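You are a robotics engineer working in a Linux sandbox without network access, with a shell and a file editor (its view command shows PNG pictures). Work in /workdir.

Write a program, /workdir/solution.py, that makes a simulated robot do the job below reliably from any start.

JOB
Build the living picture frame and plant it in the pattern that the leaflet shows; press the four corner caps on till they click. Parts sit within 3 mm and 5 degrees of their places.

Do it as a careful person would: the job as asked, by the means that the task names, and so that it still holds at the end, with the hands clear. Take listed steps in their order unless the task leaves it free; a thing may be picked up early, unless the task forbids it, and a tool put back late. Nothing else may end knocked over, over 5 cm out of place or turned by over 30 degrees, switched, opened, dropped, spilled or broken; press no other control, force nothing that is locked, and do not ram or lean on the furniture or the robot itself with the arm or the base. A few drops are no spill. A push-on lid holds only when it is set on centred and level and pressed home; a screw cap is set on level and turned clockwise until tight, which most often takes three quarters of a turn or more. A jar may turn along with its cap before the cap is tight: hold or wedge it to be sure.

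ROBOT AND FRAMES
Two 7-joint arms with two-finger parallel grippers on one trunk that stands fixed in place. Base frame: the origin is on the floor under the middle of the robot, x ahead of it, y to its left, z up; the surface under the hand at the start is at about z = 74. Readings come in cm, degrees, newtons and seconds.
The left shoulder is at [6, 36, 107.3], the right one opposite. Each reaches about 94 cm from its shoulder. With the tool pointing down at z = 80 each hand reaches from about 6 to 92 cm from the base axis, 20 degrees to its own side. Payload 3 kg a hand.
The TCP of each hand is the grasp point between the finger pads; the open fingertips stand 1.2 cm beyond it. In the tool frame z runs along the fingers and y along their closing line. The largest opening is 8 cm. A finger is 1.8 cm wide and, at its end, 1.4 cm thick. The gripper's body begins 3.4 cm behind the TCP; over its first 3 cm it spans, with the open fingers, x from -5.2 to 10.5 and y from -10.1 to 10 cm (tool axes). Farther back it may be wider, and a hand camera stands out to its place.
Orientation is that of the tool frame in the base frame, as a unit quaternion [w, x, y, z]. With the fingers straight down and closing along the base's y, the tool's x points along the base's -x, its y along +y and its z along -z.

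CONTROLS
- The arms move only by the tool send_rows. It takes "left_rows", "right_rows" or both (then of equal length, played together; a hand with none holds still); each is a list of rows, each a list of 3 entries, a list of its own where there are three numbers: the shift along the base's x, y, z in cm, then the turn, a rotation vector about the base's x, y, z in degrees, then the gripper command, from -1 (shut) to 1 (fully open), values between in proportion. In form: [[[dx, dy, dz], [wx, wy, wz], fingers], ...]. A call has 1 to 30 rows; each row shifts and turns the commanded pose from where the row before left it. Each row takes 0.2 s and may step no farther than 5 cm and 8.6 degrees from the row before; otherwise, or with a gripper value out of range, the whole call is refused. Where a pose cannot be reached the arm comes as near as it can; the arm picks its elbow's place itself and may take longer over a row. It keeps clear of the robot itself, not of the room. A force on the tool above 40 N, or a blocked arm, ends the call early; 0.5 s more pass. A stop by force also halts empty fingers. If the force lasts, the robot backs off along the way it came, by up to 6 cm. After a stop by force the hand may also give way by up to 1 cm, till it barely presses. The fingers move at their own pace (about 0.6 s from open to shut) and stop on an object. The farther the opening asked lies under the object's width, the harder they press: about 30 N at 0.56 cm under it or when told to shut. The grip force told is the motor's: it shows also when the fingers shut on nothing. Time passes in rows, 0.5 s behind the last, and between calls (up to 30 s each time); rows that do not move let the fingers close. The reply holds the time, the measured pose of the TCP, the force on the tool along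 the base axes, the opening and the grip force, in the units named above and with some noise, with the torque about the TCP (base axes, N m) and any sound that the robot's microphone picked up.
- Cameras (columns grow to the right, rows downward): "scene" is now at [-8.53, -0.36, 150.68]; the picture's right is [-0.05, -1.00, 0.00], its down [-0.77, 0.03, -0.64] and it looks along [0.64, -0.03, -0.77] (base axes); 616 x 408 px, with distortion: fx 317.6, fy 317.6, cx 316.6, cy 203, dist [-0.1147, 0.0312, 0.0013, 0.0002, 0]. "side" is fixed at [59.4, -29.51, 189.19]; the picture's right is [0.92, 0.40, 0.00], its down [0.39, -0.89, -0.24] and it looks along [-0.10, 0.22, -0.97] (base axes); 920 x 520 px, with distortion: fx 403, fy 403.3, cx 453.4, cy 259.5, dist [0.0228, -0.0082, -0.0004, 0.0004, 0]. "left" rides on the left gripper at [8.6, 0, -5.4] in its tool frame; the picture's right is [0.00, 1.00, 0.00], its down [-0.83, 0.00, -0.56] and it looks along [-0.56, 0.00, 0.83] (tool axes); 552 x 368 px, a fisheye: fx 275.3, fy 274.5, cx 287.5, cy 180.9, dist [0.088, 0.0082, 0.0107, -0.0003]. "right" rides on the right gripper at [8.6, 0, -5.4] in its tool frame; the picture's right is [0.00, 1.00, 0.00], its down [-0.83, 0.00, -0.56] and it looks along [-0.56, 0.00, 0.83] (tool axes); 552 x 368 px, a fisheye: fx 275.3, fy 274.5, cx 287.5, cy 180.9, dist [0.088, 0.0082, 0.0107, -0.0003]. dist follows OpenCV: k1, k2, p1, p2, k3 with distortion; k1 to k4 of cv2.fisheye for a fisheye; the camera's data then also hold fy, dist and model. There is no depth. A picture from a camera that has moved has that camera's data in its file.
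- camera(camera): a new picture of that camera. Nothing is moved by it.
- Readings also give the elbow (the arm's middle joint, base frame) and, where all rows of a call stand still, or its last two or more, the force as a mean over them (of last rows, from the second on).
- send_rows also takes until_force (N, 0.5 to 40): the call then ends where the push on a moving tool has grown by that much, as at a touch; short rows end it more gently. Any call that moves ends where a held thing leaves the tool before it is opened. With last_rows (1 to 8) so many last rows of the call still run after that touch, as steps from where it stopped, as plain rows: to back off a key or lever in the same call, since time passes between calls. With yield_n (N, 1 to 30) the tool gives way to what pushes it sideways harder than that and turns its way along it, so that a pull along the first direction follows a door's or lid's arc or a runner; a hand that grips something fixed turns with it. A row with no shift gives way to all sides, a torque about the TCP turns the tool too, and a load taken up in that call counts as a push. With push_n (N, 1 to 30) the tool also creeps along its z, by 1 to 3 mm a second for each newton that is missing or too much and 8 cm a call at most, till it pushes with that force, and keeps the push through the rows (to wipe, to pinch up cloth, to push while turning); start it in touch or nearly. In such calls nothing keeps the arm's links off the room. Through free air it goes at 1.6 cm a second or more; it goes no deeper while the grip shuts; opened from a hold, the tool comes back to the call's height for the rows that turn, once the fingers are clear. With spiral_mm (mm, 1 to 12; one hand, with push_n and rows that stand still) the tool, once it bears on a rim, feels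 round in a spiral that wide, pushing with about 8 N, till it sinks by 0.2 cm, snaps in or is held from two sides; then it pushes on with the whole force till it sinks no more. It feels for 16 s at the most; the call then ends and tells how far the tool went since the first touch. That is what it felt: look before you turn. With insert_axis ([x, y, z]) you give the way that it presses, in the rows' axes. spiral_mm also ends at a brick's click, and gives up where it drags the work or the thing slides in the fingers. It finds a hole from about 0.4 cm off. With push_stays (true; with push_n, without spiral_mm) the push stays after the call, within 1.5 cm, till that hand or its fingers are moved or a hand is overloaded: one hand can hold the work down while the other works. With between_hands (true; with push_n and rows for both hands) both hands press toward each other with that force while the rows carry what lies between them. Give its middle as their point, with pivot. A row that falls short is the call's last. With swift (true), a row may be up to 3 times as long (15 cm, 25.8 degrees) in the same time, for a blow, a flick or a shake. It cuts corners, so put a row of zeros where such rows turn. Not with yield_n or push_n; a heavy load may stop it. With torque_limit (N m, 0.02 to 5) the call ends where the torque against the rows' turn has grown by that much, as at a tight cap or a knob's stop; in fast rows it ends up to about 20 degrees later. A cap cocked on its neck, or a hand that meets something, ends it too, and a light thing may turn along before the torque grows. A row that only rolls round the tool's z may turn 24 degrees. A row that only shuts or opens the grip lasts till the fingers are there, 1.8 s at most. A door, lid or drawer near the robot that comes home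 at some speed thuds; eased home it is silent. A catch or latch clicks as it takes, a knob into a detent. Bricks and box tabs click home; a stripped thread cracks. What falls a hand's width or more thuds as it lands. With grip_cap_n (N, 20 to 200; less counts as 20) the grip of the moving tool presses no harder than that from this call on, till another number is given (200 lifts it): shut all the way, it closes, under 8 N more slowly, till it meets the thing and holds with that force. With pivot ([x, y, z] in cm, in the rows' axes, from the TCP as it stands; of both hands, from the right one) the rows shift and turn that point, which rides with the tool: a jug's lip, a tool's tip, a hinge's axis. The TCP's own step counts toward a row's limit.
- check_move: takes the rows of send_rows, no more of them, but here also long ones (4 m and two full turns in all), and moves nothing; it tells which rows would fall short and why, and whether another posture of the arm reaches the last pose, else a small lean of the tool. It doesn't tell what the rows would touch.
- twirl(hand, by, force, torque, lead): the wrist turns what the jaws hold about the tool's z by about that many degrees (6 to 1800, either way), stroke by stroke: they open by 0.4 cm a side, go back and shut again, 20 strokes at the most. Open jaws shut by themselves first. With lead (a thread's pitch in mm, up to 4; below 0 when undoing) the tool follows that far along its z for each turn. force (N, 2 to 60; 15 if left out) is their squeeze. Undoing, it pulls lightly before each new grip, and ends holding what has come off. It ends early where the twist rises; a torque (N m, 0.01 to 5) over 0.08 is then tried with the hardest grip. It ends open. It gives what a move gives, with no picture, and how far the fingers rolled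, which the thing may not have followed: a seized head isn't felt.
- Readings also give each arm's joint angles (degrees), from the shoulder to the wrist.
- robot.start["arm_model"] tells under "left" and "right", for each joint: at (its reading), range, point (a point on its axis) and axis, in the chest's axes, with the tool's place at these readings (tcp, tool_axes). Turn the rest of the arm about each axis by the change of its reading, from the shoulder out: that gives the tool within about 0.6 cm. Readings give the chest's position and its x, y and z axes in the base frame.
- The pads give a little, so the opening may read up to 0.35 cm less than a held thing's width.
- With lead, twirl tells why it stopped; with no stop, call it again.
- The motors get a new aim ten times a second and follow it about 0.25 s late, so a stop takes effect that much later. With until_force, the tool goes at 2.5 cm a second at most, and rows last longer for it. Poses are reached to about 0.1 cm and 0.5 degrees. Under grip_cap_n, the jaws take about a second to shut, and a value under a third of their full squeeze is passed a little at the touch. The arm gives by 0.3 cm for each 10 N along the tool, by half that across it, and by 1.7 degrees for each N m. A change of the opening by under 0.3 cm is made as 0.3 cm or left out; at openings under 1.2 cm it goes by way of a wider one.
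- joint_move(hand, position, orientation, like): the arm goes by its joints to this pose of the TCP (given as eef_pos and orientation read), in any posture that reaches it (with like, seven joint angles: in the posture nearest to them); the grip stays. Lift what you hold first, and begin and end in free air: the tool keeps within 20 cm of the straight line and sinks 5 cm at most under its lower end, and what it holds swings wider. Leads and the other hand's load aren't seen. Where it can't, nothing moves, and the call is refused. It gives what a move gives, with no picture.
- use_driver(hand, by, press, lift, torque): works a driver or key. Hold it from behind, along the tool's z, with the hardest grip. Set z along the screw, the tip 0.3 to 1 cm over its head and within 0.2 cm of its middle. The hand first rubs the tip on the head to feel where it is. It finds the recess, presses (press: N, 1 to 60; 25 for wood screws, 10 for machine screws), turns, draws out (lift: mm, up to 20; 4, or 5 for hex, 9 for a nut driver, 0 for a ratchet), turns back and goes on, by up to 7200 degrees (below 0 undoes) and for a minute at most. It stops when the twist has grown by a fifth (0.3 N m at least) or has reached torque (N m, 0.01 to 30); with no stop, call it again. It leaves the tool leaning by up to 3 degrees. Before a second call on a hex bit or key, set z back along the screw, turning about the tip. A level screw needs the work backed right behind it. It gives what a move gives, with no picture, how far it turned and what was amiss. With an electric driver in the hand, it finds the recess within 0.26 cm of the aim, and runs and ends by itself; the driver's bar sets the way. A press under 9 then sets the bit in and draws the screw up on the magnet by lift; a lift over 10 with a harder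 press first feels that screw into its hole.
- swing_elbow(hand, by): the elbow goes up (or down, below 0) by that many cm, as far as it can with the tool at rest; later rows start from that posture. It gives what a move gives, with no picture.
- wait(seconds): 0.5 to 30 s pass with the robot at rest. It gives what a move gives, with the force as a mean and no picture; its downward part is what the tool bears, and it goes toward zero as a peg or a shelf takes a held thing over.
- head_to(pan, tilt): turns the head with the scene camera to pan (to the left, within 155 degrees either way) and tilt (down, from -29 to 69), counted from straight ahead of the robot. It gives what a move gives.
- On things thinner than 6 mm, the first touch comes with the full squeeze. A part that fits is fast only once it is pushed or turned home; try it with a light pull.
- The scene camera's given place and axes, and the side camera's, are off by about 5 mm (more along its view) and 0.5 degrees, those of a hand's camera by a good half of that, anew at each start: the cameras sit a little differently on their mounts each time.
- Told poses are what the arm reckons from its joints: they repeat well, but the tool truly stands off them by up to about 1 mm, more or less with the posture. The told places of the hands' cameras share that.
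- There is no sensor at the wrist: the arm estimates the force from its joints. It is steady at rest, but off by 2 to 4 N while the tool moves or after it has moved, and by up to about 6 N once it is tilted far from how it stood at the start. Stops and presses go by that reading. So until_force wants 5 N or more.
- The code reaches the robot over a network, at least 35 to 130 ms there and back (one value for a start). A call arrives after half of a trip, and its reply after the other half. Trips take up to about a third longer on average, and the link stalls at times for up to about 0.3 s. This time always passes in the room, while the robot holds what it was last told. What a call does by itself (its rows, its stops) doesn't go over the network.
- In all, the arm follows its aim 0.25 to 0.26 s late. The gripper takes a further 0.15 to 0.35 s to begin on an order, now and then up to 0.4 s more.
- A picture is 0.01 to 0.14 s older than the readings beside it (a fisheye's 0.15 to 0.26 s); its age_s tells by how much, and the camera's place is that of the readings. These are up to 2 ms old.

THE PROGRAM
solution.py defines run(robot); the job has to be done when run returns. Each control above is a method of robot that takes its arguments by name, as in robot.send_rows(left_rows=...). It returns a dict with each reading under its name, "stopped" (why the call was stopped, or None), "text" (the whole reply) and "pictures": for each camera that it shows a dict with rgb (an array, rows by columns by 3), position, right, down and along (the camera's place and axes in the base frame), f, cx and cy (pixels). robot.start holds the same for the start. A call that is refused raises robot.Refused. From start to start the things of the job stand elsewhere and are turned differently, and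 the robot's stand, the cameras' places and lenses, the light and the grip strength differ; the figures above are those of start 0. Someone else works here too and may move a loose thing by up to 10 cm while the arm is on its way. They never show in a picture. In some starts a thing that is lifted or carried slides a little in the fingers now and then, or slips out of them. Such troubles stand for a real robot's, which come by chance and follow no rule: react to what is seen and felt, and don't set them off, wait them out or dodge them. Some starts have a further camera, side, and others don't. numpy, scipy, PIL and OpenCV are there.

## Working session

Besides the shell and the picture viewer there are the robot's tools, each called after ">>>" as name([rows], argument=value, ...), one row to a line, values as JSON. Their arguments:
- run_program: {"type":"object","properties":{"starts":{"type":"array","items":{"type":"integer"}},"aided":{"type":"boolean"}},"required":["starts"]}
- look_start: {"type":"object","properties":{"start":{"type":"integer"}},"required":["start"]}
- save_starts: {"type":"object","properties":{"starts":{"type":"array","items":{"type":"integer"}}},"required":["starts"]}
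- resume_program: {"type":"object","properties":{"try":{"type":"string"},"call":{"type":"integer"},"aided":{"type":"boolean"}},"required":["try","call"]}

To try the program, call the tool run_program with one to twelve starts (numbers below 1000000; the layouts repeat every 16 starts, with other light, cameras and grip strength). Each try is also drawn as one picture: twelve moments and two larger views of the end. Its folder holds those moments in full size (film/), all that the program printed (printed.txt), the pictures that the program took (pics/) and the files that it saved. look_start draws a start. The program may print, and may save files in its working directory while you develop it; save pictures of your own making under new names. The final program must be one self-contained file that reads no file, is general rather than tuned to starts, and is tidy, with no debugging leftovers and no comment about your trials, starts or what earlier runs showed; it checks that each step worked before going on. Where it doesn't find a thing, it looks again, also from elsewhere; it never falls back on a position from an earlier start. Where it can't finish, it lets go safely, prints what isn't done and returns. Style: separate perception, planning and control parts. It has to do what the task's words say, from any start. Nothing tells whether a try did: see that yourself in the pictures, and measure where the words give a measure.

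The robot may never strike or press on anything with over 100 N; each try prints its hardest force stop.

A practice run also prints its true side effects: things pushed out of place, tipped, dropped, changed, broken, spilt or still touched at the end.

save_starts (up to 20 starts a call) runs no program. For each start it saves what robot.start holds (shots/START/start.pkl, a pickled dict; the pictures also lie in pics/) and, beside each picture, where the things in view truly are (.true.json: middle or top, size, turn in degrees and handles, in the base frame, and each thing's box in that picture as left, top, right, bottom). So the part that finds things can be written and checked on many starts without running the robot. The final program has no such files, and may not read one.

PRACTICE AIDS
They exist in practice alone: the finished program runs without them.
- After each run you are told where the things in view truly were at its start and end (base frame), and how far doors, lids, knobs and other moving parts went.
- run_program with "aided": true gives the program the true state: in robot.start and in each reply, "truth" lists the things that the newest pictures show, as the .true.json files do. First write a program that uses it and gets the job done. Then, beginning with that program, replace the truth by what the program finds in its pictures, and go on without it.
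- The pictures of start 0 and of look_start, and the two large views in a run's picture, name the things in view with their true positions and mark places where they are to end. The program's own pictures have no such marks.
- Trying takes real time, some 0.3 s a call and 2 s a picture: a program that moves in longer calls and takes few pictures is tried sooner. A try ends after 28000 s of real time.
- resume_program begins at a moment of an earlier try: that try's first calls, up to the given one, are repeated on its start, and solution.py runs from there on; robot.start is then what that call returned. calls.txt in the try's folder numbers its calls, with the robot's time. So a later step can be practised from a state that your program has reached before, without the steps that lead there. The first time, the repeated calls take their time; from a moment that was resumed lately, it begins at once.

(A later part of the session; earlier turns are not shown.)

```bash
cd /workdir; cat src/60_plan.py
```

```text
# ======================================================================
# Planning
# ======================================================================

HOVER = 6.5             # how far the open hand stays back from a part for the last look
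CARRY_LEVEL = 6.8       # of a carried part's lowest point, over the board
PLUG_DROPS = (2.5, 2.9, 3.3)  # the fingers fit neither into a cell nor between plants: a plug is let go from here
LEAST_GAP = 0.1
HANDS_APART = 1.0
PRESSES_PER_SLOT = 3


def tool_attitude(yaw, pitch=0.0):
    return turn(Z, yaw) @ turn(Y, pitch) @ POINTING_DOWN


def drawn_back(poses, length=HOVER):
    return poses @ shift(0, 0, -length)


class Reach:
    """What one arm can do, by a simple model in which its elbow stands over the line from shoulder to wrist."""
    UPPER_ARM, FOREARM, WRIST_OFFSET, HAND = 32.7, 39.3, 8.8, 20.7

    def __init__(self, shoulder):
        self.shoulder, self.side = np.asarray(shoulder, float), np.sign(shoulder[1])
        self.setbacks = []      # tool poses that did not work out

    def yaw_and_roll(self, poses):
        """The tool's yaw, counted so that the arm can follow it, and the roll that it asks of the wrist."""
        out = drawn_back(poses, self.HAND)[..., :3, 3] - self.shoulder
        bearing = np.degrees(np.arctan2(out[..., 1], out[..., 0]))
        axes = poses @ POINTING_DOWN.T
        yaw = np.degrees(np.arctan2(axes[..., 1, 0] - axes[..., 0, 1], axes[..., 0, 0] + axes[..., 1, 1]))
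        roll = (yaw - bearing + 45 * self.side + 180) % 360 - 180 - 45 * self.side
        return bearing + roll, roll

    def posture(self, poses):
        """How far the wrist is from the shoulder, how steeply the upper arm rises, and how far the wrist bends down."""
        out, axis = drawn_back(poses, self.HAND)[..., :3, 3] - self.shoulder, poses[..., :3, 2]
        wrist = out - self.WRIST_OFFSET * unit(out - axis * (out * axis).sum(-1, keepdims=True))
        stretch, slope = np.linalg.norm(wrist, axis=-1), 90 - angle_between(wrist, Z)
        at_shoulder, at_wrist = (np.degrees(np.arccos(np.clip((a * a + stretch ** 2 - b * b) / (2 * a * stretch), -1, 1)))
                                 for a, b in itertools.permutations((self.UPPER_ARM, self.FOREARM)))
        dip = np.degrees(np.arctan2(-axis[..., 2], (axis * unit(wrist * (1, 1, 0))).sum(-1)))
        return stretch, slope + at_shoulder, dip + slope - at_wrist - 12

    def strain(self, poses):
        """A cost for each tool pose, endless where the arm cannot take it or its elbow would swing out behind."""
        stretch, rise, bend = self.posture(poses)
        roll, tilt = self.yaw_and_roll(poses)[1], angle_between(poses[..., :3, 2], -Z)
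        twist = np.abs(roll + 45 * self.side)
        excesses = ((stretch - np.clip(stretch, 28, 65)) / 3.5, roll / 140, tilt / 25, np.maximum(twist - 120, 0) / 20,
                    np.maximum(rise - 88, 0) / 6, np.minimum(bend - 8, 0) / 12)
        cost = np.square(excesses).sum(0)
        for setback in self.setbacks:
            cost += 2 * np.exp(-np.square((poses - setback)[..., :3, :] / (0.4, 0.4, 0.4, 2.0)).sum((-2, -1)))
        possible = (stretch > 23.5) & (stretch < 70.8) & (twist < 152) & (tilt < 56) & (rise < 104) & (bend > -25)
        return np.where(possible, cost, np.inf)

    def sweep(self, waypoints):
        """Closely spaced poses along straight lines through the waypoints."""
        yaws = self.yaw_and_roll(np.array(waypoints))[0]
        states = np.array([np.r_[pose[:3, 3], rotation_vector(pose @ inverse(tool_attitude(yaw))), yaw]
                           for pose, yaw in zip(waypoints, yaws)])
        dense = [states[:1]]
        for start, end in zip(states, states[1:]):
            count = int(max(np.linalg.norm((end - start)[:3]), np.linalg.norm((end - start)[3:]) / 3)) + 1
            dense.append(np.linspace(start, end, count + 1)[1:])
        dense = np.concatenate(dense)
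        return small_motion(dense[:, :6]) @ tool_attitude(dense[:, 6])


def find_route(reach, start, goal, body, obstacles, inner_x):
    """A free path for the hand and its load: straight, over the top, or round by the robot's side."""
    top = max(start[2, 3], goal[2, 3])
    for rise, inward in [(None, False), *itertools.product((0, 3, 7), (False, True)), (14, True), (22, False)]:
        via = [] if rise is None else [raised(pose, top + rise - pose[2, 3]) for pose in (start, goal)]
        if inward:
            via[1:1] = [shift(min(inner_x - pose[0, 3], 0), 0, 0) @ pose for pose in via]
        path = reach.sweep([start, *via, goal])
        gaps = body.clearance(obstacles, path, 2.5)
        wanted = np.ones(len(path))     # the gap, which may be less near either end and straight over it
        for end in (0, -1):
            away = path[:, :3, 3] - path[end, :3, 3]
            wanted = np.min([wanted, gaps[end] - 0.15 + np.linalg.norm(away, axis=1) / 4,
                             LEAST_GAP + np.linalg.norm(away[:, :2], axis=1) / 4], axis=0)
        strain = reach.strain(path)
        if (gaps >= wanted).all() and (np.isfinite(strain).all() or not np.isfinite(strain[0])):
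            return path
    return None


def vantage(reach, target, span, yaw, pitch, obstacles):
    """A tool pose whose camera looks at the target from about this direction and distance, or None."""
    for extra, turned, lowered in sorted(itertools.product((0, 4, 9), (1, 0.6, 0.2), (0, 10, 20, 30, 40)),
                                         key=lambda change: 2 * change[0] + 50 * (1 - change[1]) + change[2]):
        camera = make_pose((tool_attitude(yaw * turned, pitch - lowered) @ CAMERA_MOUNT)[:3, :3], target)
        pose = drawn_back(camera, span + extra) @ inverse(CAMERA_MOUNT)
        if reach.strain(pose) < 7 and hand_boxes(8.0).clearance(obstacles, pose[None])[0] > 1.5:
            return pose
    return None


@dataclass(eq=False)
class Grips:
    """The ways to hold a part across one of its widths: tool poses in its frame, and what speaks against each."""
    width: float
    tools: np.ndarray
    costs: np.ndarray


@cache
def grips_of(kind):
    closings = [[Y]] if kind is PLUG else [[Y], [Z, -Z]]
    return [grips_across(kind, axes) for axes in closings]


def grips_across(kind, closings):
    width = 2 * kind.half @ np.abs(closings[0])
    count = int((kind.half[0] - 0.9) / 0.7)
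    offsets = 0.7 * np.arange(-count, count + 1) if kind.is_slat else np.arange(-2, 3) * 0.3 * kind.half[0] ** 0.5
    tools, costs = [], []
    for closing, lean, (rank, bite) in itertools.product(closings, range(0, 360, 10), enumerate(kind.bites)):
        approach = carry(turn(closing, lean), X)
        if abs(approach[0]) > (0.7 if kind.is_slat else 0.0 if closing[2] else 1.0) + 1e-6:
            continue
        surface = np.min(kind.half / np.maximum(np.abs(approach), 1e-6))
        axes = np.array([np.cross(closing, approach), closing, approach]).T
        sideways, reluctance = (X, 0.2) if kind.is_slat else (axes[:, 0], 4.0)
        for offset in offsets:
            tools.append(make_pose(axes, offset * sideways + approach * (bite - FINGERTIP - surface)))
            costs.append(0.5 * rank + reluctance * offset ** 2 / kind.half[0])
    tools, costs = np.array(tools), np.array(costs)
    pads = [plane_grid(shift(0, side * (width / 2 - 0.3), 0.3) @ turn(X, 90), 0.8, 0.8, 0.2).reshape(-1, 3)
            for side in (-1, 1)]
    contact = np.min([(kind.bearing or kind.body).contain(carry(tools, pad).reshape(-1, 3)).reshape(len(tools), -1).mean(1)
                      for pad in pads], axis=0)
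    end_unseen = carry(inverse(tools), kind.body.corners().reshape(-1, 3))[..., 0].max(1) > 8.35
    costs += 1.0 - contact / contact.max() + 4.0 * end_unseen
    keep = (contact > 0.3 * contact.max()) & ((PALM + CAMERA_BODY).clearance(kind.solid, tools) > 0.15)
    return Grips(width, tools[keep], costs[keep])


def shoulder_grips():
    """Ways to lift a cap that barely shows over the mat's edge, with the lowest corner of the pads."""
    leans = np.arange(-40, 41, 5)
    heights = MAT_THICKNESS + LEAST_GAP + 0.04 + 0.15 * np.abs(np.sin(np.radians(leans))) - CAP.half[2]
    tools = [shift(0, 0, height) @ tool_attitude(0, lean) @ shift(0.75 * np.sign(lean), 0, -FINGERTIP)
             for lean, height in zip(leans, heights)]
    return Grips(2 * CAP.half[1], np.array(tools), np.full(len(tools), 5.0))


@dataclass(eq=False)
class Leg:
    """One hand's share in moving a part: how it holds the part, and where it takes it."""
    arm: "Arm"
    grasp: np.ndarray
    width: float
    opening: float
    goal: np.ndarray
    cost: float
    skew: float = 0.0

    def tool_at(self, part):
        return part.pose @ turn(X, self.skew) @ self.grasp


def release_opening(kind, width):
    return width + (0.3 if kind is PLUG else 0.9)


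def rate_grips(reach, grips, poses, opening, obstacles):
    """For each pose of a part and each grip, what it costs to have the hand there and to come and go."""
    tools = poses[:, None] @ grips.tools
    stages = (tools, drawn_back(tools), raised(tools, HOVER))
    costs, downward = np.full(tools.shape[:2], np.inf), tools[..., 2, 2] < -0.5
    costs[downward] = np.max([reach.strain(stage[downward]) for stage in stages], axis=0)
    near, hand = obstacles.near(poses[:, :3, 3].mean(0), 45), hand_boxes(opening)
    for stage in stages:
        fit = np.isfinite(costs)
        gaps = hand.clearance(near, stage[fit], 1.0)
        costs[fit] += np.where(gaps > LEAST_GAP, 0.25 / (np.abs(gaps) + 0.15) - 0.25 / 1.15, np.inf)
    return costs


def pick_options(arm, part, grips, obstacles):
    """For each grip: the cost of taking the part so, the twin of its pose that is meant, and the opening.

    A slat at the end of the arm's reach is taken askew; the closing fingers then tip it a little.
    """
    kind = part.kind
    ways = [(0, 2.2, 0.0), (0, 1.3, 0.4), (0, 0.7, 1.2)]
    if kind.is_slat and np.linalg.norm((part.place - arm.reach.shoulder)[:2]) > 76:
        ways += [(skew, 3.0, abs(skew) / 6) for skew in (-20, -14, -8, 8, 14, 20)]
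    skews, margins, _ = np.array(ways).T
    eyes = (drawn_back((part.pose @ kind.twins)[:, None] @ grips.tools) @ CAMERA_MOUNT)[..., :3, 3]
    unseen = 3.0 * obstacles.near(part.place, 15).hide(part.place, eyes.reshape(-1, 3)).reshape(eyes.shape[:2])
    costs = np.concatenate([rate_grips(arm.reach, grips, part.pose @ turn(X, skew) @ kind.twins,
                                       grips.width + margin, obstacles) + extra + unseen for skew, margin, extra in ways])
    way, twin = np.divmod(costs.argmin(0), kind.symmetry)
    return costs.min(0) + grips.costs, kind.twins[twin], grips.width + margins[way], skews[way]


def place_options(arm, kind, grips, goals, obstacles):
    """For each grip: the cost of setting the part down so, and the goal that suits it."""
    poses, extras = map(np.array, zip(*goals))
    costs = rate_grips(arm.reach, grips, poses, release_opening(kind, grips.width), obstacles) + extras[:, None]
    return costs.min(0), poses[costs.argmin(0)]


def plan_direct(arms, part, goals, obstacles, makeshifts=()):
    """The best single leg that takes a part to one of the goals, each a pose with a cost; or None."""
    legs = []
    for arm, grips in itertools.product(arms, [*grips_of(part.kind), *makeshifts]):
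        taking, twins, openings, skews = pick_options(arm, part, grips, obstacles)
        if np.isfinite(taking).any():
            placing, poses = place_options(arm, part.kind, grips, goals, obstacles)
            best = (taking + placing).argmin()
            crossing = np.maximum(-arm.reach.side * part.place[1], 0) / 6
            legs.append(Leg(arm, twins[best] @ grips.tools[best], grips.width, openings[best],
                            poses[best] @ inverse(twins[best]), (taking + placing)[best] + crossing, skews[best]))
    return min((leg for leg in legs if np.isfinite(leg.cost)), key=lambda leg: leg.cost, default=None)


def plan_handover(arms, part, goals, obstacles, meeting):
    """Two legs that roll a slat over by passing it from hand to hand at the meeting point; or None."""
    kind, plans = part.kind, []
    for (giver, taker), (given, taken) in itertools.product((arms, arms[::-1]), itertools.permutations(grips_of(kind))):
        taking, twins, openings, skews = pick_options(giver, part, given, obstacles)
        placing, poses = place_options(taker, kind, taken, goals, obstacles)
        if not (np.isfinite(taking).any() and np.isfinite(placing).any()):
            continue
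        opening = taken.width + 2.2
        for yaw, roll in itertools.product(range(0, 360, 45), (45, 135, 225, 315)):
            middle = shift(meeting) @ turn(Z, yaw) @ turn(X, roll)
            costs = []
            for arm, grips, cost in ((giver, given, taking), (taker, taken, placing + taken.costs)):
                tools = middle @ grips.tools
                own_side = drawn_back(tools, Reach.HAND)[:, 1, 3] * arm.reach.side > 4
                costs.append(cost + np.where(own_side, arm.reach.strain(tools), np.inf))
            seconds = np.flatnonzero(np.isfinite(costs[1]))
            for first in np.argsort(costs[0])[:min(25, np.isfinite(costs[0]).sum()) * bool(len(seconds))]:
                other = hand_boxes(given.width + 2.2).moved(given.tools[first])
                gaps = hand_boxes(opening).clearance(other, taken.tools[seconds], 3.0)
                totals = costs[0][first] + costs[1][seconds] + np.where(gaps > HANDS_APART, 3.0 - gaps, np.inf)
                second, twin = seconds[totals.argmin()], twins[first]
                plans.append([Leg(giver, twin @ given.tools[first], given.width, openings[first],
                                  middle @ inverse(twin), totals.min(), skews[first]),
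                              Leg(taker, twin @ taken.tools[second], taken.width, opening,
                                  poses[second] @ inverse(twin), 0.0)])
    return min((legs for legs in plans if np.isfinite(legs[0].cost)), key=lambda legs: legs[0].cost, default=None)


def slot_goals(slot, board):
    drops = PLUG_DROPS if slot.kind is PLUG else (0.0,)
    return [(raised(board @ slot.pose @ twin, drop), 0.6 * rank)
            for rank, drop in enumerate(drops) for twin in slot.kind.twins]


def free_spots(scene, part):
    """Poses of the part upright on free places of the mat, those near the board and the robot first."""
    bench, kind, obstacles = scene.bench, part.kind, scene.obstacles(part)
    x0, x1, y0, y1 = np.add(bench.mat, (5, -5, 6, -6))
    spots = np.array([bench.site @ shift(x, y, kind.half[2] - BOARD_THICKNESS) @ turn(Z, yaw)
                      for x in np.arange(x0, x1, 2.0) for y in np.arange(y0, y1, 2.0)
                      for yaw in ((0, 90) if kind.is_slat else (0,))])
    room = Boxes([shift(0, 0, 2.5)], [(kind.half[0] + 1.5, 4.2, 2.2 + kind.half[2])]) if kind.is_slat \
        else Boxes([shift(0, 0, 2.5)], [(kind.half[0] + 2.5, kind.half[0] + 2.5, 2.2 + kind.half[2])])
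    spots = spots[room.clearance(obstacles, spots, 0.5) > 0]
    local = carry(inverse(bench.site), spots[:, :3, 3])
    ends = carry(inverse(bench.site) @ spots, np.array([X, -X]) * kind.half[0])[..., 0]
    order = np.argsort(np.hypot(local[:, 0] + 8, 0.5 * local[:, 1]) + 0.2 * np.abs(spots[:, 1, 3] - part.place[1]))
    chosen = []
    for spot in spots[order][ends[order].min(1) > bench.mat[0] + 1]:
        if len(chosen) < 8 and all(distance(spot, other) > 6 for other in chosen):
            chosen.append(spot)
    return chosen


def resting_goals(bench, part, spot):
    """Ways to leave a part on a spot so that it ends upright, or at least nearer to that."""
    kind = part.kind
    if kind.is_slat:
        rolls = (90, -90) if part.tilt > 135 else (0,)
        attitudes = [(twin @ turn(X, roll), 0.0) for twin in kind.twins for roll in rolls]
    else:
        tilts = (90, 100, 110, 120) if part.tilt > 135 else (0, 10, 20, 30) if part.tilt > 30 else (0,)
        attitudes = [(turn(Z, yaw) @ turn(Y, side * tilt), 0.8 * rank)
                     for yaw in range(0, 360, 45) for rank, tilt in enumerate(tilts) for side in (-1, 1)]
    return [(grounded(bench, kind, spot @ attitude), cost) for attitude, cost in attitudes]


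def shifting_goals(bench, part, spot):
    """Ways to leave a part on a spot with the same side up; flat if the hand can manage that."""
    goals = []
    for pose, cost in ((laid_flat(bench, part.kind, part.pose), 0.0), (part.pose, 3.0)):
        turned = turned_in_place(make_pose(pose[:3, :3], spot[:3, 3]), turn(Z, np.arange(0, 360, 15)))
        goals += [(goal, cost) for goal in grounded(bench, part.kind, turned)
                  if not part.kind.is_slat or abs(unit(goal[:2, 0]) @ spot[:2, 0]) > 0.99]
    return goals


def with_twins(kind, goals):
    """The goals, each in the two of its like attitudes in which the fingers close most nearly level."""
    return [(twin, cost) for goal, cost in goals for twin in sorted(goal @ kind.twins, key=lambda pose: abs(pose[2, 1]))[:2]]


@dataclass(eq=False)
class Transfer:
    """How a part is to be moved: into a slot, or without one to a better place or attitude."""
    part: Part
    legs: list
    slot: Slot = None


@dataclass(eq=False)
class Press:
    """How a part that stands in the mouth of its slot is to be pushed home with the shut fingertips."""
    part: Part
    arm: "Arm"
    tool: np.ndarray
    depth: float
    slot: Slot


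def plan_straight_in(scene, arms, pairs):
    for slot in dict.fromkeys(slot for slot, _ in pairs):
        plans = [Transfer(part, [leg], slot) for own, part in pairs if own is slot and part.tilt < 45
                 and (leg := plan_direct(arms, part, slot_goals(slot, scene.bench.board), scene.obstacles(part)))]
        if plans:
            return min(plans, key=lambda plan: plan.legs[0].cost)
    return None


def plan_by_stages(scene, arms, slot, part):
    """The first move for a part that one hand cannot take into its slot in one go; or None."""
    bench = scene.bench
    meeting = (np.clip(bench.board[0, 3] - 8, 50, 57), 0.0, bench.level + 20)
    goals, obstacles = slot_goals(slot, bench.board), scene.obstacles(part)
    rolled = part.kind.is_slat and part.tilt > 45
    if rolled and (legs := plan_handover(arms, part, goals, obstacles, meeting)):
        return Transfer(part, legs, slot)
    spots = (spot for spot in free_spots(scene, part) if plan_direct(arms, Part(part.kind, spot), goals, obstacles))
    for spot in itertools.islice(spots, 3):
        resting = resting_goals(bench, part, spot)
        if rolled and (legs := plan_handover(arms, part, resting, obstacles, meeting)):
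            return Transfer(part, legs)
        if not rolled and (leg := plan_direct(arms, part, resting, obstacles)):
            return Transfer(part, [leg])
    return None


def plan_shift(scene, arms, part):
    """A move that takes a part, as it lies, to a free spot; or None."""
    makeshifts = [shoulder_grips()] if part.kind is CAP else []
    for spot in [spot for spot in free_spots(scene, part) if distance(spot, part.pose) > 3][:4]:
        goals = with_twins(part.kind, shifting_goals(scene.bench, part, spot))
        if leg := plan_direct(arms, part, goals, scene.obstacles(part), makeshifts):
            return Transfer(part, [leg])
    return None


def plan_press(scene, arms, slot, part):
    """A push on the highest place of a part's top, if the part stands in the mouth of this slot; or None."""
    seat = scene.bench.board @ slot.pose
    offset, turned = (part.pose - seat)[:3, 3], slot.misfit(scene.bench.board, part.pose)[1]
    if np.linalg.norm(offset[:2]) > (1.2 if part.kind is PLUG else 0.5) or offset[2] > part.kind.entry - 0.5 \
            or turned > (15 if part.kind.is_slat else 30) or slot.presses >= PRESSES_PER_SLOT:
        return None
    x, y, z = part.kind.half
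    spots = rectangle(x - 0.4, y - 0.4, z) if part.kind is PLUG else rectangle(max(x - 2.5, 0), 0, z)
    point = max(carry(part.pose, spots), key=lambda spot: spot[2])
    poses = np.array([drawn_back(shift(point) @ tool_attitude(yaw, pitch), FINGERTIP + 0.016 * abs(pitch))
                      for yaw in range(-90, 91, 15) for pitch in (0, -10, -20, -30)])
    gaps = hand_boxes(0.0).clearance(scene.obstacles(part), raised(poses, 0.4), 1.0)
    costs = np.array([arm.reach.strain(raised(poses, 4)) + arm.reach.strain(poses) for arm in arms])
    costs += np.where(gaps > LEAST_GAP, 1.0 - gaps, np.inf)
    arm, pose = np.unravel_index(costs.argmin(), costs.shape)
    return Press(part, arms[arm], poses[pose], point[2] - seat[2, 3] - z, slot) if np.isfinite(costs.min()) else None


def lies_in_the_way(scene, part):
    """Whether a loose part rests on the board, on the frame or on a part that is wanted now."""
    loose = scene.loose
    beneath = boxes_of(other for other in scene.parts if other is not part
                       and (other not in loose or any(slot.takes(other) for slot in scene.open_slots)))
    beneath += BOARD.solid.moved(scene.bench.board)
    return part.kind.body.clearance(beneath, raised(part.pose, -0.8)[None])[0] < -0.4


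def candidate_plans(scene, arms):
    """What could be done next, the most pressing first; None stands for what cannot be done."""
    for slot in scene.open_slots:
        parts = [slot.part] if slot.part else filter(slot.takes, scene.loose)
        yield from (plan_press(scene, arms, slot, part) for part in parts)
    in_the_way = sorted((part for part in scene.loose if lies_in_the_way(scene, part)), key=lambda part: -part.place[2])
    for parts in [[part] for part in in_the_way] + [scene.loose]:
        pairs = [(slot, part) for slot in scene.open_slots for part in parts if not slot.part and slot.takes(part)]
        yield plan_straight_in(scene, arms, pairs)
        first_slots = {part: slot for slot, part in reversed(pairs)}
        yield from (plan_by_stages(scene, arms, slot, part) for part, slot in first_slots.items())
        yield from (plan_shift(scene, arms, part) for part in (parts if len(parts) == 1 else first_slots))


def plan_next(scene, arms):
    return next(filter(None, candidate_plans(scene, arms)), None)


def plan_lay_down(scene, arm):
    """Where the hand can leave the part that it holds: on a free spot, or else right under it."""
    part, hand = arm.load, hand_boxes(arm.width + 0.9)
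    options = [goal for spot in free_spots(scene, part) for goal in shifting_goals(scene.bench, part, spot)]
    goals, costs = map(np.array, zip(*options, (grounded(scene.bench, part.kind, part.pose), 20.0)))
    gaps = hand.clearance(scene.obstacles(part), goals @ arm.grasp, 0.5)
    return goals[np.argmin(costs + arm.reach.strain(goals @ arm.grasp) - 20 * gaps)]
```

```bash
cd /workdir; cat src/70_control.py src/75_skills.py
```

```text
# ======================================================================
# Control: one arm
# ======================================================================

STRIDE, SWIVEL = 3.2, 7.5   # the longest shift and turn of a row in free air
TOUCH, FIRM = 8.0, 25.0     # newtons
PRESS_STEP = 0.22
GENTLE_GRIP, FULL_GRIP = 20, 200
USUAL_POSTURE = [10, -5, 0, 135, 0, 55, 10]


class Mishap(Exception):
    """A step did not go as planned. It names the place that is worth a new look, and a part that got lost."""

    def __init__(self, message, place=None, lost=None):
        super().__init__(message)
        self.place, self.lost = place, lost


class Stranger(Mishap):
    """Something that is not on the list of parts lies where the hand is to go."""


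def steps_between(poses):
    return np.c_[np.diff(poses[:, :3, 3], axis=0), rotation_vector(poses[1:] @ inverse(poses[:-1]))]


def pace_out(path, stride):
    """The shifts and turns of rows that follow the path, with a soft start and a soft end."""
    steps = steps_between(path)
    effort = np.maximum(np.linalg.norm(steps[:, :3], axis=1) / stride, np.linalg.norm(steps[:, 3:], axis=1) / SWIVEL)
    spent = np.r_[0, np.cumsum(effort + 1e-9)]
    for count in itertools.count(1):
        speeds = np.minimum(0.4 * np.minimum(np.arange(count) + 1, np.arange(count, 0, -1)), 1)
        if speeds.sum() >= spent[-1]:
            break
    marks = np.interp(np.r_[0, np.cumsum(speeds)] * spent[-1] / speeds.sum(), spent, np.arange(len(path)))
    index = np.minimum(marks.astype(int), len(steps) - 1)
    rest = small_motion(steps[index] * (marks - index)[:, None])
    return steps_between(make_pose(rest[:, :3, :3] @ path[index, :3, :3], path[index, :3, 3] + rest[:, :3, 3]))


def part_way(start, end, share):
    step = inverse(start) @ end
    return start @ small_motion(share * np.r_[step[:3, 3], rotation_vector(step)])


def between_pads(kind, pose):
    """Where closing fingers leave a part that had this pose in the tool's frame: centred and square to them."""
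    poses = pose @ kind.twins
    axes = np.concatenate([poses[:, :3, :3], -poses[:, :3, :3]]).transpose(0, 2, 1).reshape(-1, 3)
    pose = turned_in_place(pose, swing(axes[axes[:, 1].argmax()], Y))
    return shift(0, -pose[1, 3], 0) @ pose


class Arm:
    """An arm with its gripper and its camera, and the part that it holds."""

    def __init__(self, robot, name):
        self.robot, self.name = robot, name
        self.reach = Reach(np.add(robot.start["arm_model"][name]["point"][1], robot.start["chest position"]))
        self.eye = Eye()
        self.bias = np.zeros(3)          # where this arm reckons the board to be, less where the scene has it
        self.load, self.grasp, self.held_width = None, np.eye(4), 0.0
        self.heard = ""
        self.read(robot.start)
        self.opening = self.width

    @property
    def body(self):
        """The hand and its load, in the tool's frame."""
        load = self.load.kind.solid.moved(inverse(self.grasp)) if self.load else Boxes()
        return hand_boxes(max(self.width, self.opening)) + load

    def rise_over(self, goal):
        """How far the held part stands over this pose."""
        return (self.load.pose - goal)[2, 3]

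    def read(self, reply):
        attitude = Rotation.from_quat(np.roll(reply[f"{self.name}_orientation"], -1)).as_matrix()
        self.pose = make_pose(attitude, reply[f"{self.name}_eef_pos"])
        self.width, self.force = reply[f"{self.name}_grip_width"], np.array(reply[f"{self.name}_ft_force"])
        self.winding = abs(reply[f"{self.name}_joint angles"][2])
        self.stopped = reply.get("stopped") or ""
        self.heard += " ".join(line for line in reply.get("text", "").splitlines() if "heard" in line)
        if part := self.load:
            part.pose = self.pose @ inverse(self.grasp)
            if self.width < self.held_width - 0.5 or "left the tool" in self.stopped:
                self.load = None
                raise Mishap(f"the {part.kind.name} slipped out of the fingers", part.place, part)

    def send(self, steps, **options):
        grip = float(np.clip(self.opening / 4 - 1, -1, 1))
        rows = [[step[:3], step[3:], grip] for step in np.asarray(steps, float).tolist()]
        for first in range(0, len(rows), 30):
            self.read(self.robot.send_rows(**{f"{self.name}_rows": rows[first:first + 30]}, **options))
            if self.stopped:
                break

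    def follow(self, path, stride=STRIDE):
        self.send(pace_out(path, stride))
        if not self.stopped and distance(self.pose, path[-1]) > 0.4:
            self.send(pace_out(np.array([self.pose, path[-1]]), stride))
        if self.stopped or distance(self.pose, path[-1]) > 1.0:
            self.reach.setbacks.append(path[-1])
            raise Mishap(f"the {self.name} arm did not get through: {self.stopped or 'it fell short'}")

    def go(self, goal, stride=STRIDE):
        self.follow(np.array([self.pose, goal]), stride)

    def raise_elbow(self):
        with suppress(self.robot.Refused):
            self.read(self.robot.swing_elbow(hand=self.name, by=20))

    def unwind(self, goal):
        """Goes to the goal by the joints, into the arm's usual posture."""
        orientation = np.roll(Rotation.from_matrix(goal[:3, :3]).as_quat(), 1).tolist()
        with suppress(self.robot.Refused):
            self.read(self.robot.joint_move(hand=self.name, position=goal[:3, 3].tolist(), orientation=orientation,
                                            like=USUAL_POSTURE))

    def feel(self, goal, force=TOUCH, stride=0.3):
        """Moves towards the goal until something pushes back this hard; tells whether something did."""
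        self.send(pace_out(np.array([self.pose, goal]), stride), until_force=force)
        return bool(self.stopped)

    def feel_for_way(self, radius_mm):
        """Bears down lightly and feels round in a small spiral until what the hand holds sinks in."""
        self.send(np.zeros((4, 6)), push_n=10, spiral_mm=radius_mm, insert_axis=[0, 0, -1])

    def bear_down(self, force):
        """Presses down until something snaps home or this force is reached, and eases off again."""
        steps, self.stopped = 0, ""
        while "snap" not in self.heard and not self.stopped and steps < 12 and self.force[2] < force:
            self.send([(0, 0, -PRESS_STEP, 0, 0, 0)])
            steps += 1
        if steps > 1 and not self.stopped:
            self.send([(0, 0, (steps - 1) * PRESS_STEP, 0, 0, 0)])

    def settle(self):
        for _ in range(4):
            before = self.pose
            self.read(self.robot.wait(seconds=0.6))
            if distance(before, self.pose) < 0.05:
                break

    def look(self):
        self.settle()
        picture = self.robot.camera(camera=self.name)["pictures"][self.name]
        return View(picture, self.eye, self.pose[:3, 3], self.width)

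    def set_opening(self, opening, **options):
        self.opening = opening
        self.send(np.zeros((1, 6)), **options)

    def take_hold(self, part, width):
        """Shuts the fingers on a part and checks its width."""
        self.set_opening(0.0, grip_cap_n=GENTLE_GRIP if part.kind is PLUG else FULL_GRIP)
        self.settle()
        if not -0.4 < self.width - width < 0.3:
            raise Mishap(f"the fingers did not close on the {part.kind.name}", part.place, part)
        self.load, self.held_width = part, self.width
        self.grasp = inverse(between_pads(part.kind, inverse(self.pose) @ part.pose))

    def let_go(self, opening):
        self.load = None
        self.set_opening(opening)
# ======================================================================
# Control: what the two hands can do
# ======================================================================

NUDGES = np.array([(0, 0, 0), (0, 0, 0), (0.07, 0.07, 0), (-0.07, -0.07, 0)])   # the aims tried for a tight fit
# The last steps down to a slot: their heights, and the share of the arm's error that each takes out.
APPROACH = ((1.5, 1), (1.1, 1), (0.7, 1 / 2), (0.35, 1 / 3))


class Hands:
    """Moves both arms about the scene: to look, to pick parts up and to put them in."""

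    def __init__(self, arms, scene):
        self.arms, self.scene, self.bench = arms, scene, scene.bench

    def other(self, arm):
        return self.arms[arm is self.arms[0]]

    def nearest(self, point):
        return min(self.arms, key=lambda arm: np.linalg.norm(arm.reach.shoulder - point))

    def board_for(self, arm):
        return shift(arm.bias) @ self.bench.board

    def follow_board(self, arm, view, unsure):
        """Corrects the board's pose from a close picture; tells whether the board is still about there."""
        board = self.scene.board_in([view], self.board_for(arm), unsure.grown(0.6))
        if board is not None:
            self.scene.move_board(shift(-arm.bias) @ board)
        return board is not None

    def surroundings(self, arm):
        other = self.other(arm)
        return self.scene.obstacles(arm.load) + self.bench.clutter + other.body.moved(other.pose)

    def route(self, arm, goal):
        return find_route(arm.reach, arm.pose, goal, arm.body, self.surroundings(arm), self.bench.site[0, 3] - 10)

    def travel(self, arm, goal, opening=None):
        if opening is not None:
            arm.opening = opening
        if (path := self.route(arm, goal)) is None:
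            raise Mishap(f"there is no free way for the {arm.name} hand")
        if arm.winding > 22:
            arm.raise_elbow()
        arm.follow(path)

    def unwind(self, arm):
        """If an empty arm has wound its shoulder round, takes its hand into free air and straightens the arm there."""
        if arm.winding > 22:
            arm.raise_elbow()
        if arm.winding > 45 and not arm.load:
            free = shift(52, self.bench.site[1, 3] + 24 * arm.reach.side, self.bench.level + 25) @ POINTING_DOWN
            with suppress(Mishap):
                self.travel(arm, free)
            if arm.winding > 45 and arm.pose[2, 3] > self.bench.level + 17:
                arm.unwind(free)

    def park(self, arm):
        home = shift(50, self.bench.site[1, 3] + 42 * arm.reach.side, self.bench.level + 22) @ POINTING_DOWN
        if distance(arm.pose, home) > 2:
            self.unwind(arm)
            self.travel(arm, home)

    def make_ready(self, arm):
        self.park(self.other(arm))
        self.unwind(arm)

    def look_at(self, arm, target, span, yaw, pitch):
        """A picture of the target from about this distance and direction, as a list that is empty without one."""
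        self.make_ready(arm)
        arm.opening = 8.0
        pose = vantage(arm.reach, target, span, yaw, pitch, self.surroundings(arm))
        if pose is None or (path := self.route(arm, pose)) is None:
            return []
        arm.follow(path)
        return [arm.look()]

    def look_around(self, arm, target, span, start=0):
        """Pictures of the target from four sides."""
        side = arm.reach.side
        directions = ((0, 25), (side * 75, 5), (0, -15), (side * -70, 5))
        return [view for yaw, pitch in directions for view in self.look_at(arm, target, span, yaw + start, pitch)]

    def touch_board(self, arm, board):
        """The height of the board's top, felt with the shut fingers."""
        contact = raised(board @ shift(-3.5, 0, 0) @ POINTING_DOWN, FINGERTIP)
        self.travel(arm, raised(contact, 8), 0.0)
        arm.go(raised(contact, 1.5))
        touched = arm.feel(raised(contact, -1.2), stride=0.2)
        level = arm.pose[2, 3] - FINGERTIP
        arm.go(raised(contact, 8))
        return level if touched and abs(level - board[2, 3]) < 1.0 else None

    def back_off(self, arm, height=HOVER):
        """Takes the hand up, or back along its fingers if they are open and lean far."""
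        tilted = not arm.load and angle_between(arm.pose[:3, 2], -Z) > 35
        arm.go(drawn_back(arm.pose, height) if tilted else raised(arm.pose, height), 1.6)

    # ---------------------------------------------------------------- taking a part

    def pick(self, leg, part, wary=True):
        arm, scene = leg.arm, self.scene
        self.travel(arm, drawn_back(leg.tool_at(part)), leg.opening)
        view, expected = arm.look(), part.pose
        if not scene.track(part, view):
            raise Mishap(f"the {part.kind.name} is no longer where it was", part.place, part)
        if wary and scene.stranger_near(part.place, view):
            raise Stranger(f"something new lies by the {part.kind.name}", part.place)
        tool = leg.tool_at(part)
        free = hand_boxes(leg.opening).clearance(scene.obstacles(part), tool[None])[0] > 0
        if not free or distance(expected, part.pose) > 0.5:
            raise Mishap(f"the {part.kind.name} lies otherwise than planned for")
        self.grasp(leg, part)
        self.lift_out(arm)
        arm.go(raised(arm.pose, max(self.bench.level + CARRY_LEVEL - part.boxes.corners()[..., 2].min(), 1)), 2.0)

    def grasp(self, leg, part):
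        arm, tool = leg.arm, leg.tool_at(part)
        arm.go(drawn_back(tool, HOVER - 0.8))
        if arm.feel(drawn_back(tool, 0.6), stride=0.5) or arm.feel(tool) and distance(arm.pose, tool) > 0.25:
            raise Mishap(f"the fingers met something on their way to the {part.kind.name}", part.place)
        arm.take_hold(part, leg.width)

    def lift_out(self, arm):
        """Lifts the held part a little. If it is stuck in the frame and takes that along, it is put back and let go."""
        part, start = arm.load, arm.pose
        arm.go(raised(start, 1.8), 0.6)
        in_frame = part.kind.is_slat and self.bench.ground(part.place) == self.bench.level
        if in_frame and not self.follow_board(arm, arm.look(), part.boxes):
            arm.feel(start)
            arm.let_go(release_opening(part.kind, arm.width))
            raise Mishap(f"the {part.kind.name} is stuck in the frame", part.place, part)

    def check_load(self, arm):
        """Takes a picture and reads from it how the part sits in the fingers."""
        view = arm.look()
        self.scene.track_held(arm.load, view)
        arm.grasp = inverse(arm.load.pose) @ view.tool
        return view

    def hand_over(self, first, second, part):
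        giver, taker = first.arm, second.arm
        self.travel(giver, first.goal @ giver.grasp)
        self.check_load(giver)
        self.travel(taker, drawn_back(second.tool_at(part)), second.opening)
        if not self.scene.track(part, taker.look(), hand_boxes(giver.width).moved(giver.pose)):
            raise Mishap(f"the {taker.name} hand cannot see the {part.kind.name} that it is to take")
        self.grasp(second, part)
        giver.let_go(first.opening)
        giver.go(drawn_back(giver.pose), 1.6)
        self.park(giver)

    # ---------------------------------------------------------------- putting a part down

    def hover_over(self, arm, goal):
        lowest = arm.load.kind.solid.moved(goal).corners()[..., 2].min()
        self.travel(arm, raised(goal @ arm.grasp, self.bench.level + CARRY_LEVEL - lowest))

    def set_down(self, arm, goal):
        part = arm.load
        self.hover_over(arm, goal)
        arm.go(raised(goal @ arm.grasp, 2.5), 2.0)
        if arm.feel(raised(goal @ arm.grasp, -0.4)):
            arm.go(raised(arm.pose, 0.3))
        arm.let_go(release_opening(part.kind, arm.width))
        self.back_off(arm)

    def line_up(self, arm, slot, goal):
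        """Brings the held part just over its way into the slot; turns its goal from the board's frame into the arm's."""
        self.hover_over(arm, self.board_for(arm) @ goal)
        if not self.follow_board(arm, self.check_load(arm), arm.load.boxes):
            raise Mishap("the board is not where it was", self.bench.board[:3, 3])
        entry = slot.kind.entry + (slot.pose - goal)[2, 3]
        goal = self.board_for(arm) @ goal
        for height, gain in APPROACH:
            aim = raised(goal @ arm.grasp, entry + height)
            if arm.feel(part_way(raised(arm.pose, (aim - arm.pose)[2, 3]), aim, gain), stride=0.5):
                raise Mishap(f"something is in the way of the {slot}", goal[:3, 3])
        return goal

    def put_in(self, arm, slot, goal):
        part, width, slot.tried = arm.load, arm.held_width, True
        seat_it = {LONG_SIDE: self.seat_side, SHORT_SIDE: self.seat_side, CAP: self.seat_cap, PLUG: self.lower_plug,
                   LONG_DIVIDER: self.seat_divider, SHORT_DIVIDER: self.seat_divider}[slot.kind]
        for nudge in NUDGES:
            aim = self.line_up(arm, slot, shift(nudge - PLAY * slot.outwards) @ goal)
            clear, arm.heard = arm.pose[2, 3] + 1.0, ""
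            if seat_it(arm, slot, aim):
                break
            self.lift_out(arm)
            arm.go(raised(arm.pose, max(clear - arm.pose[2, 3], 0.3)), 0.6)
        else:
            raise Mishap(f"the {slot} does not go in", aim[:3, 3])
        if slot.kind is CAP and "snap" in arm.heard:
            self.scene.seat(slot, part)
            slot.clicked = True
        arm.let_go(release_opening(slot.kind, width + 0.05))
        arm.settle()
        self.back_off(arm)
        if not slot.done:
            self.check_seat(arm, slot, part)

    def hangs_level(self, arm):
        """Whether a picture shows the held slat level; one that is caught by one end tips in the fingers."""
        self.check_load(arm)
        return abs(arm.load.pose[2, 0]) * 2 * arm.load.kind.half[0] < 0.6

    def lower_into(self, arm, goal, height=-0.5, drift=np.zeros(3)):
        """Lowers the held part to this height over its goal; if it bears on a rim before, feels round for the way in."""
        kind = arm.load.kind
        caught = arm.feel(shift(drift + Z * (height - arm.rise_over(goal))) @ arm.pose)
        on_rim = caught and 0.3 < arm.rise_over(goal) < kind.entry + 0.3 and "snap" not in arm.heard
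        if on_rim and (kind is CAP or self.hangs_level(arm)):
            arm.feel_for_way(2.5)

    def seat_side(self, arm, slot, goal):
        """Threads a side on its pins and slides it down them. Once it is on, it is not pulled back: it might jam."""
        kind, outwards = slot.kind, self.bench.board[:3, :3] @ slot.outwards
        self.lower_into(arm, goal, kind.entry - 0.3 - 0.04 * kind.half[0])
        depth = kind.entry - arm.rise_over(goal)
        if depth < 0.25 or depth < 1.2 and not self.hangs_level(arm):
            return False
        arm.send([(*(PLAY + 0.06) * outwards, 0, 0, 0)])
        self.lower_into(arm, goal, drift=0.08 * outwards)
        arm.go(raised(arm.pose, 0.15))
        return True

    def seat_divider(self, arm, slot, goal):
        self.lower_into(arm, goal)
        if arm.rise_over(goal) > 0.2:
            return False
        arm.go(raised(arm.pose, 0.25))
        return self.hangs_level(arm)

    def seat_cap(self, arm, slot, goal):
        self.lower_into(arm, goal)
        on_pin = arm.rise_over(goal) < 0.45 or "snap" in arm.heard
        if on_pin:
            arm.bear_down(FIRM)
        return on_pin

    def lower_plug(self, arm, slot, goal):
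        if arm.feel(raised(arm.pose, -arm.rise_over(goal))):
            arm.go(raised(arm.pose, 0.3))
        return arm.rise_over(goal) < 0.7

    def check_seat(self, arm, slot, part):
        """Looks whether a part sits in its slot, from other sides too if one picture leaves doubt."""
        views = [arm.look()]
        self.follow_board(arm, views[0], slot.kind.solid.moved(self.bench.board @ slot.pose))
        board = self.board_for(arm)
        for turned in (None, 60, -60):
            if turned:
                views += self.look_at(arm, raised(board @ slot.pose, 2)[:3, 3], 19, turned, 15)
            if self.scene.examine(slot, part, views, board):
                return self.scene.seat(slot, part)
        raise Mishap(f"the {slot} does not sit in its place", part.place, part)

    def press(self, plan):
        """Sets the shut fingertips on a part and presses it down; tells whether they met it."""
        arm, tool, kind = plan.arm, plan.tool, plan.part.kind
        self.make_ready(arm)
        self.travel(arm, raised(tool, 4), 0.0)
        arm.heard = ""
        touched = arm.feel(raised(tool, -plan.depth - 0.8))
        if touched and kind.is_slat and (arm.pose - tool)[2, 3] + plan.depth > 0.3:
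            arm.feel_for_way(2.0)
        if touched and kind is CAP:
            arm.bear_down(FIRM)
        arm.go(raised(tool, HOVER), 1.6)
        return touched
```

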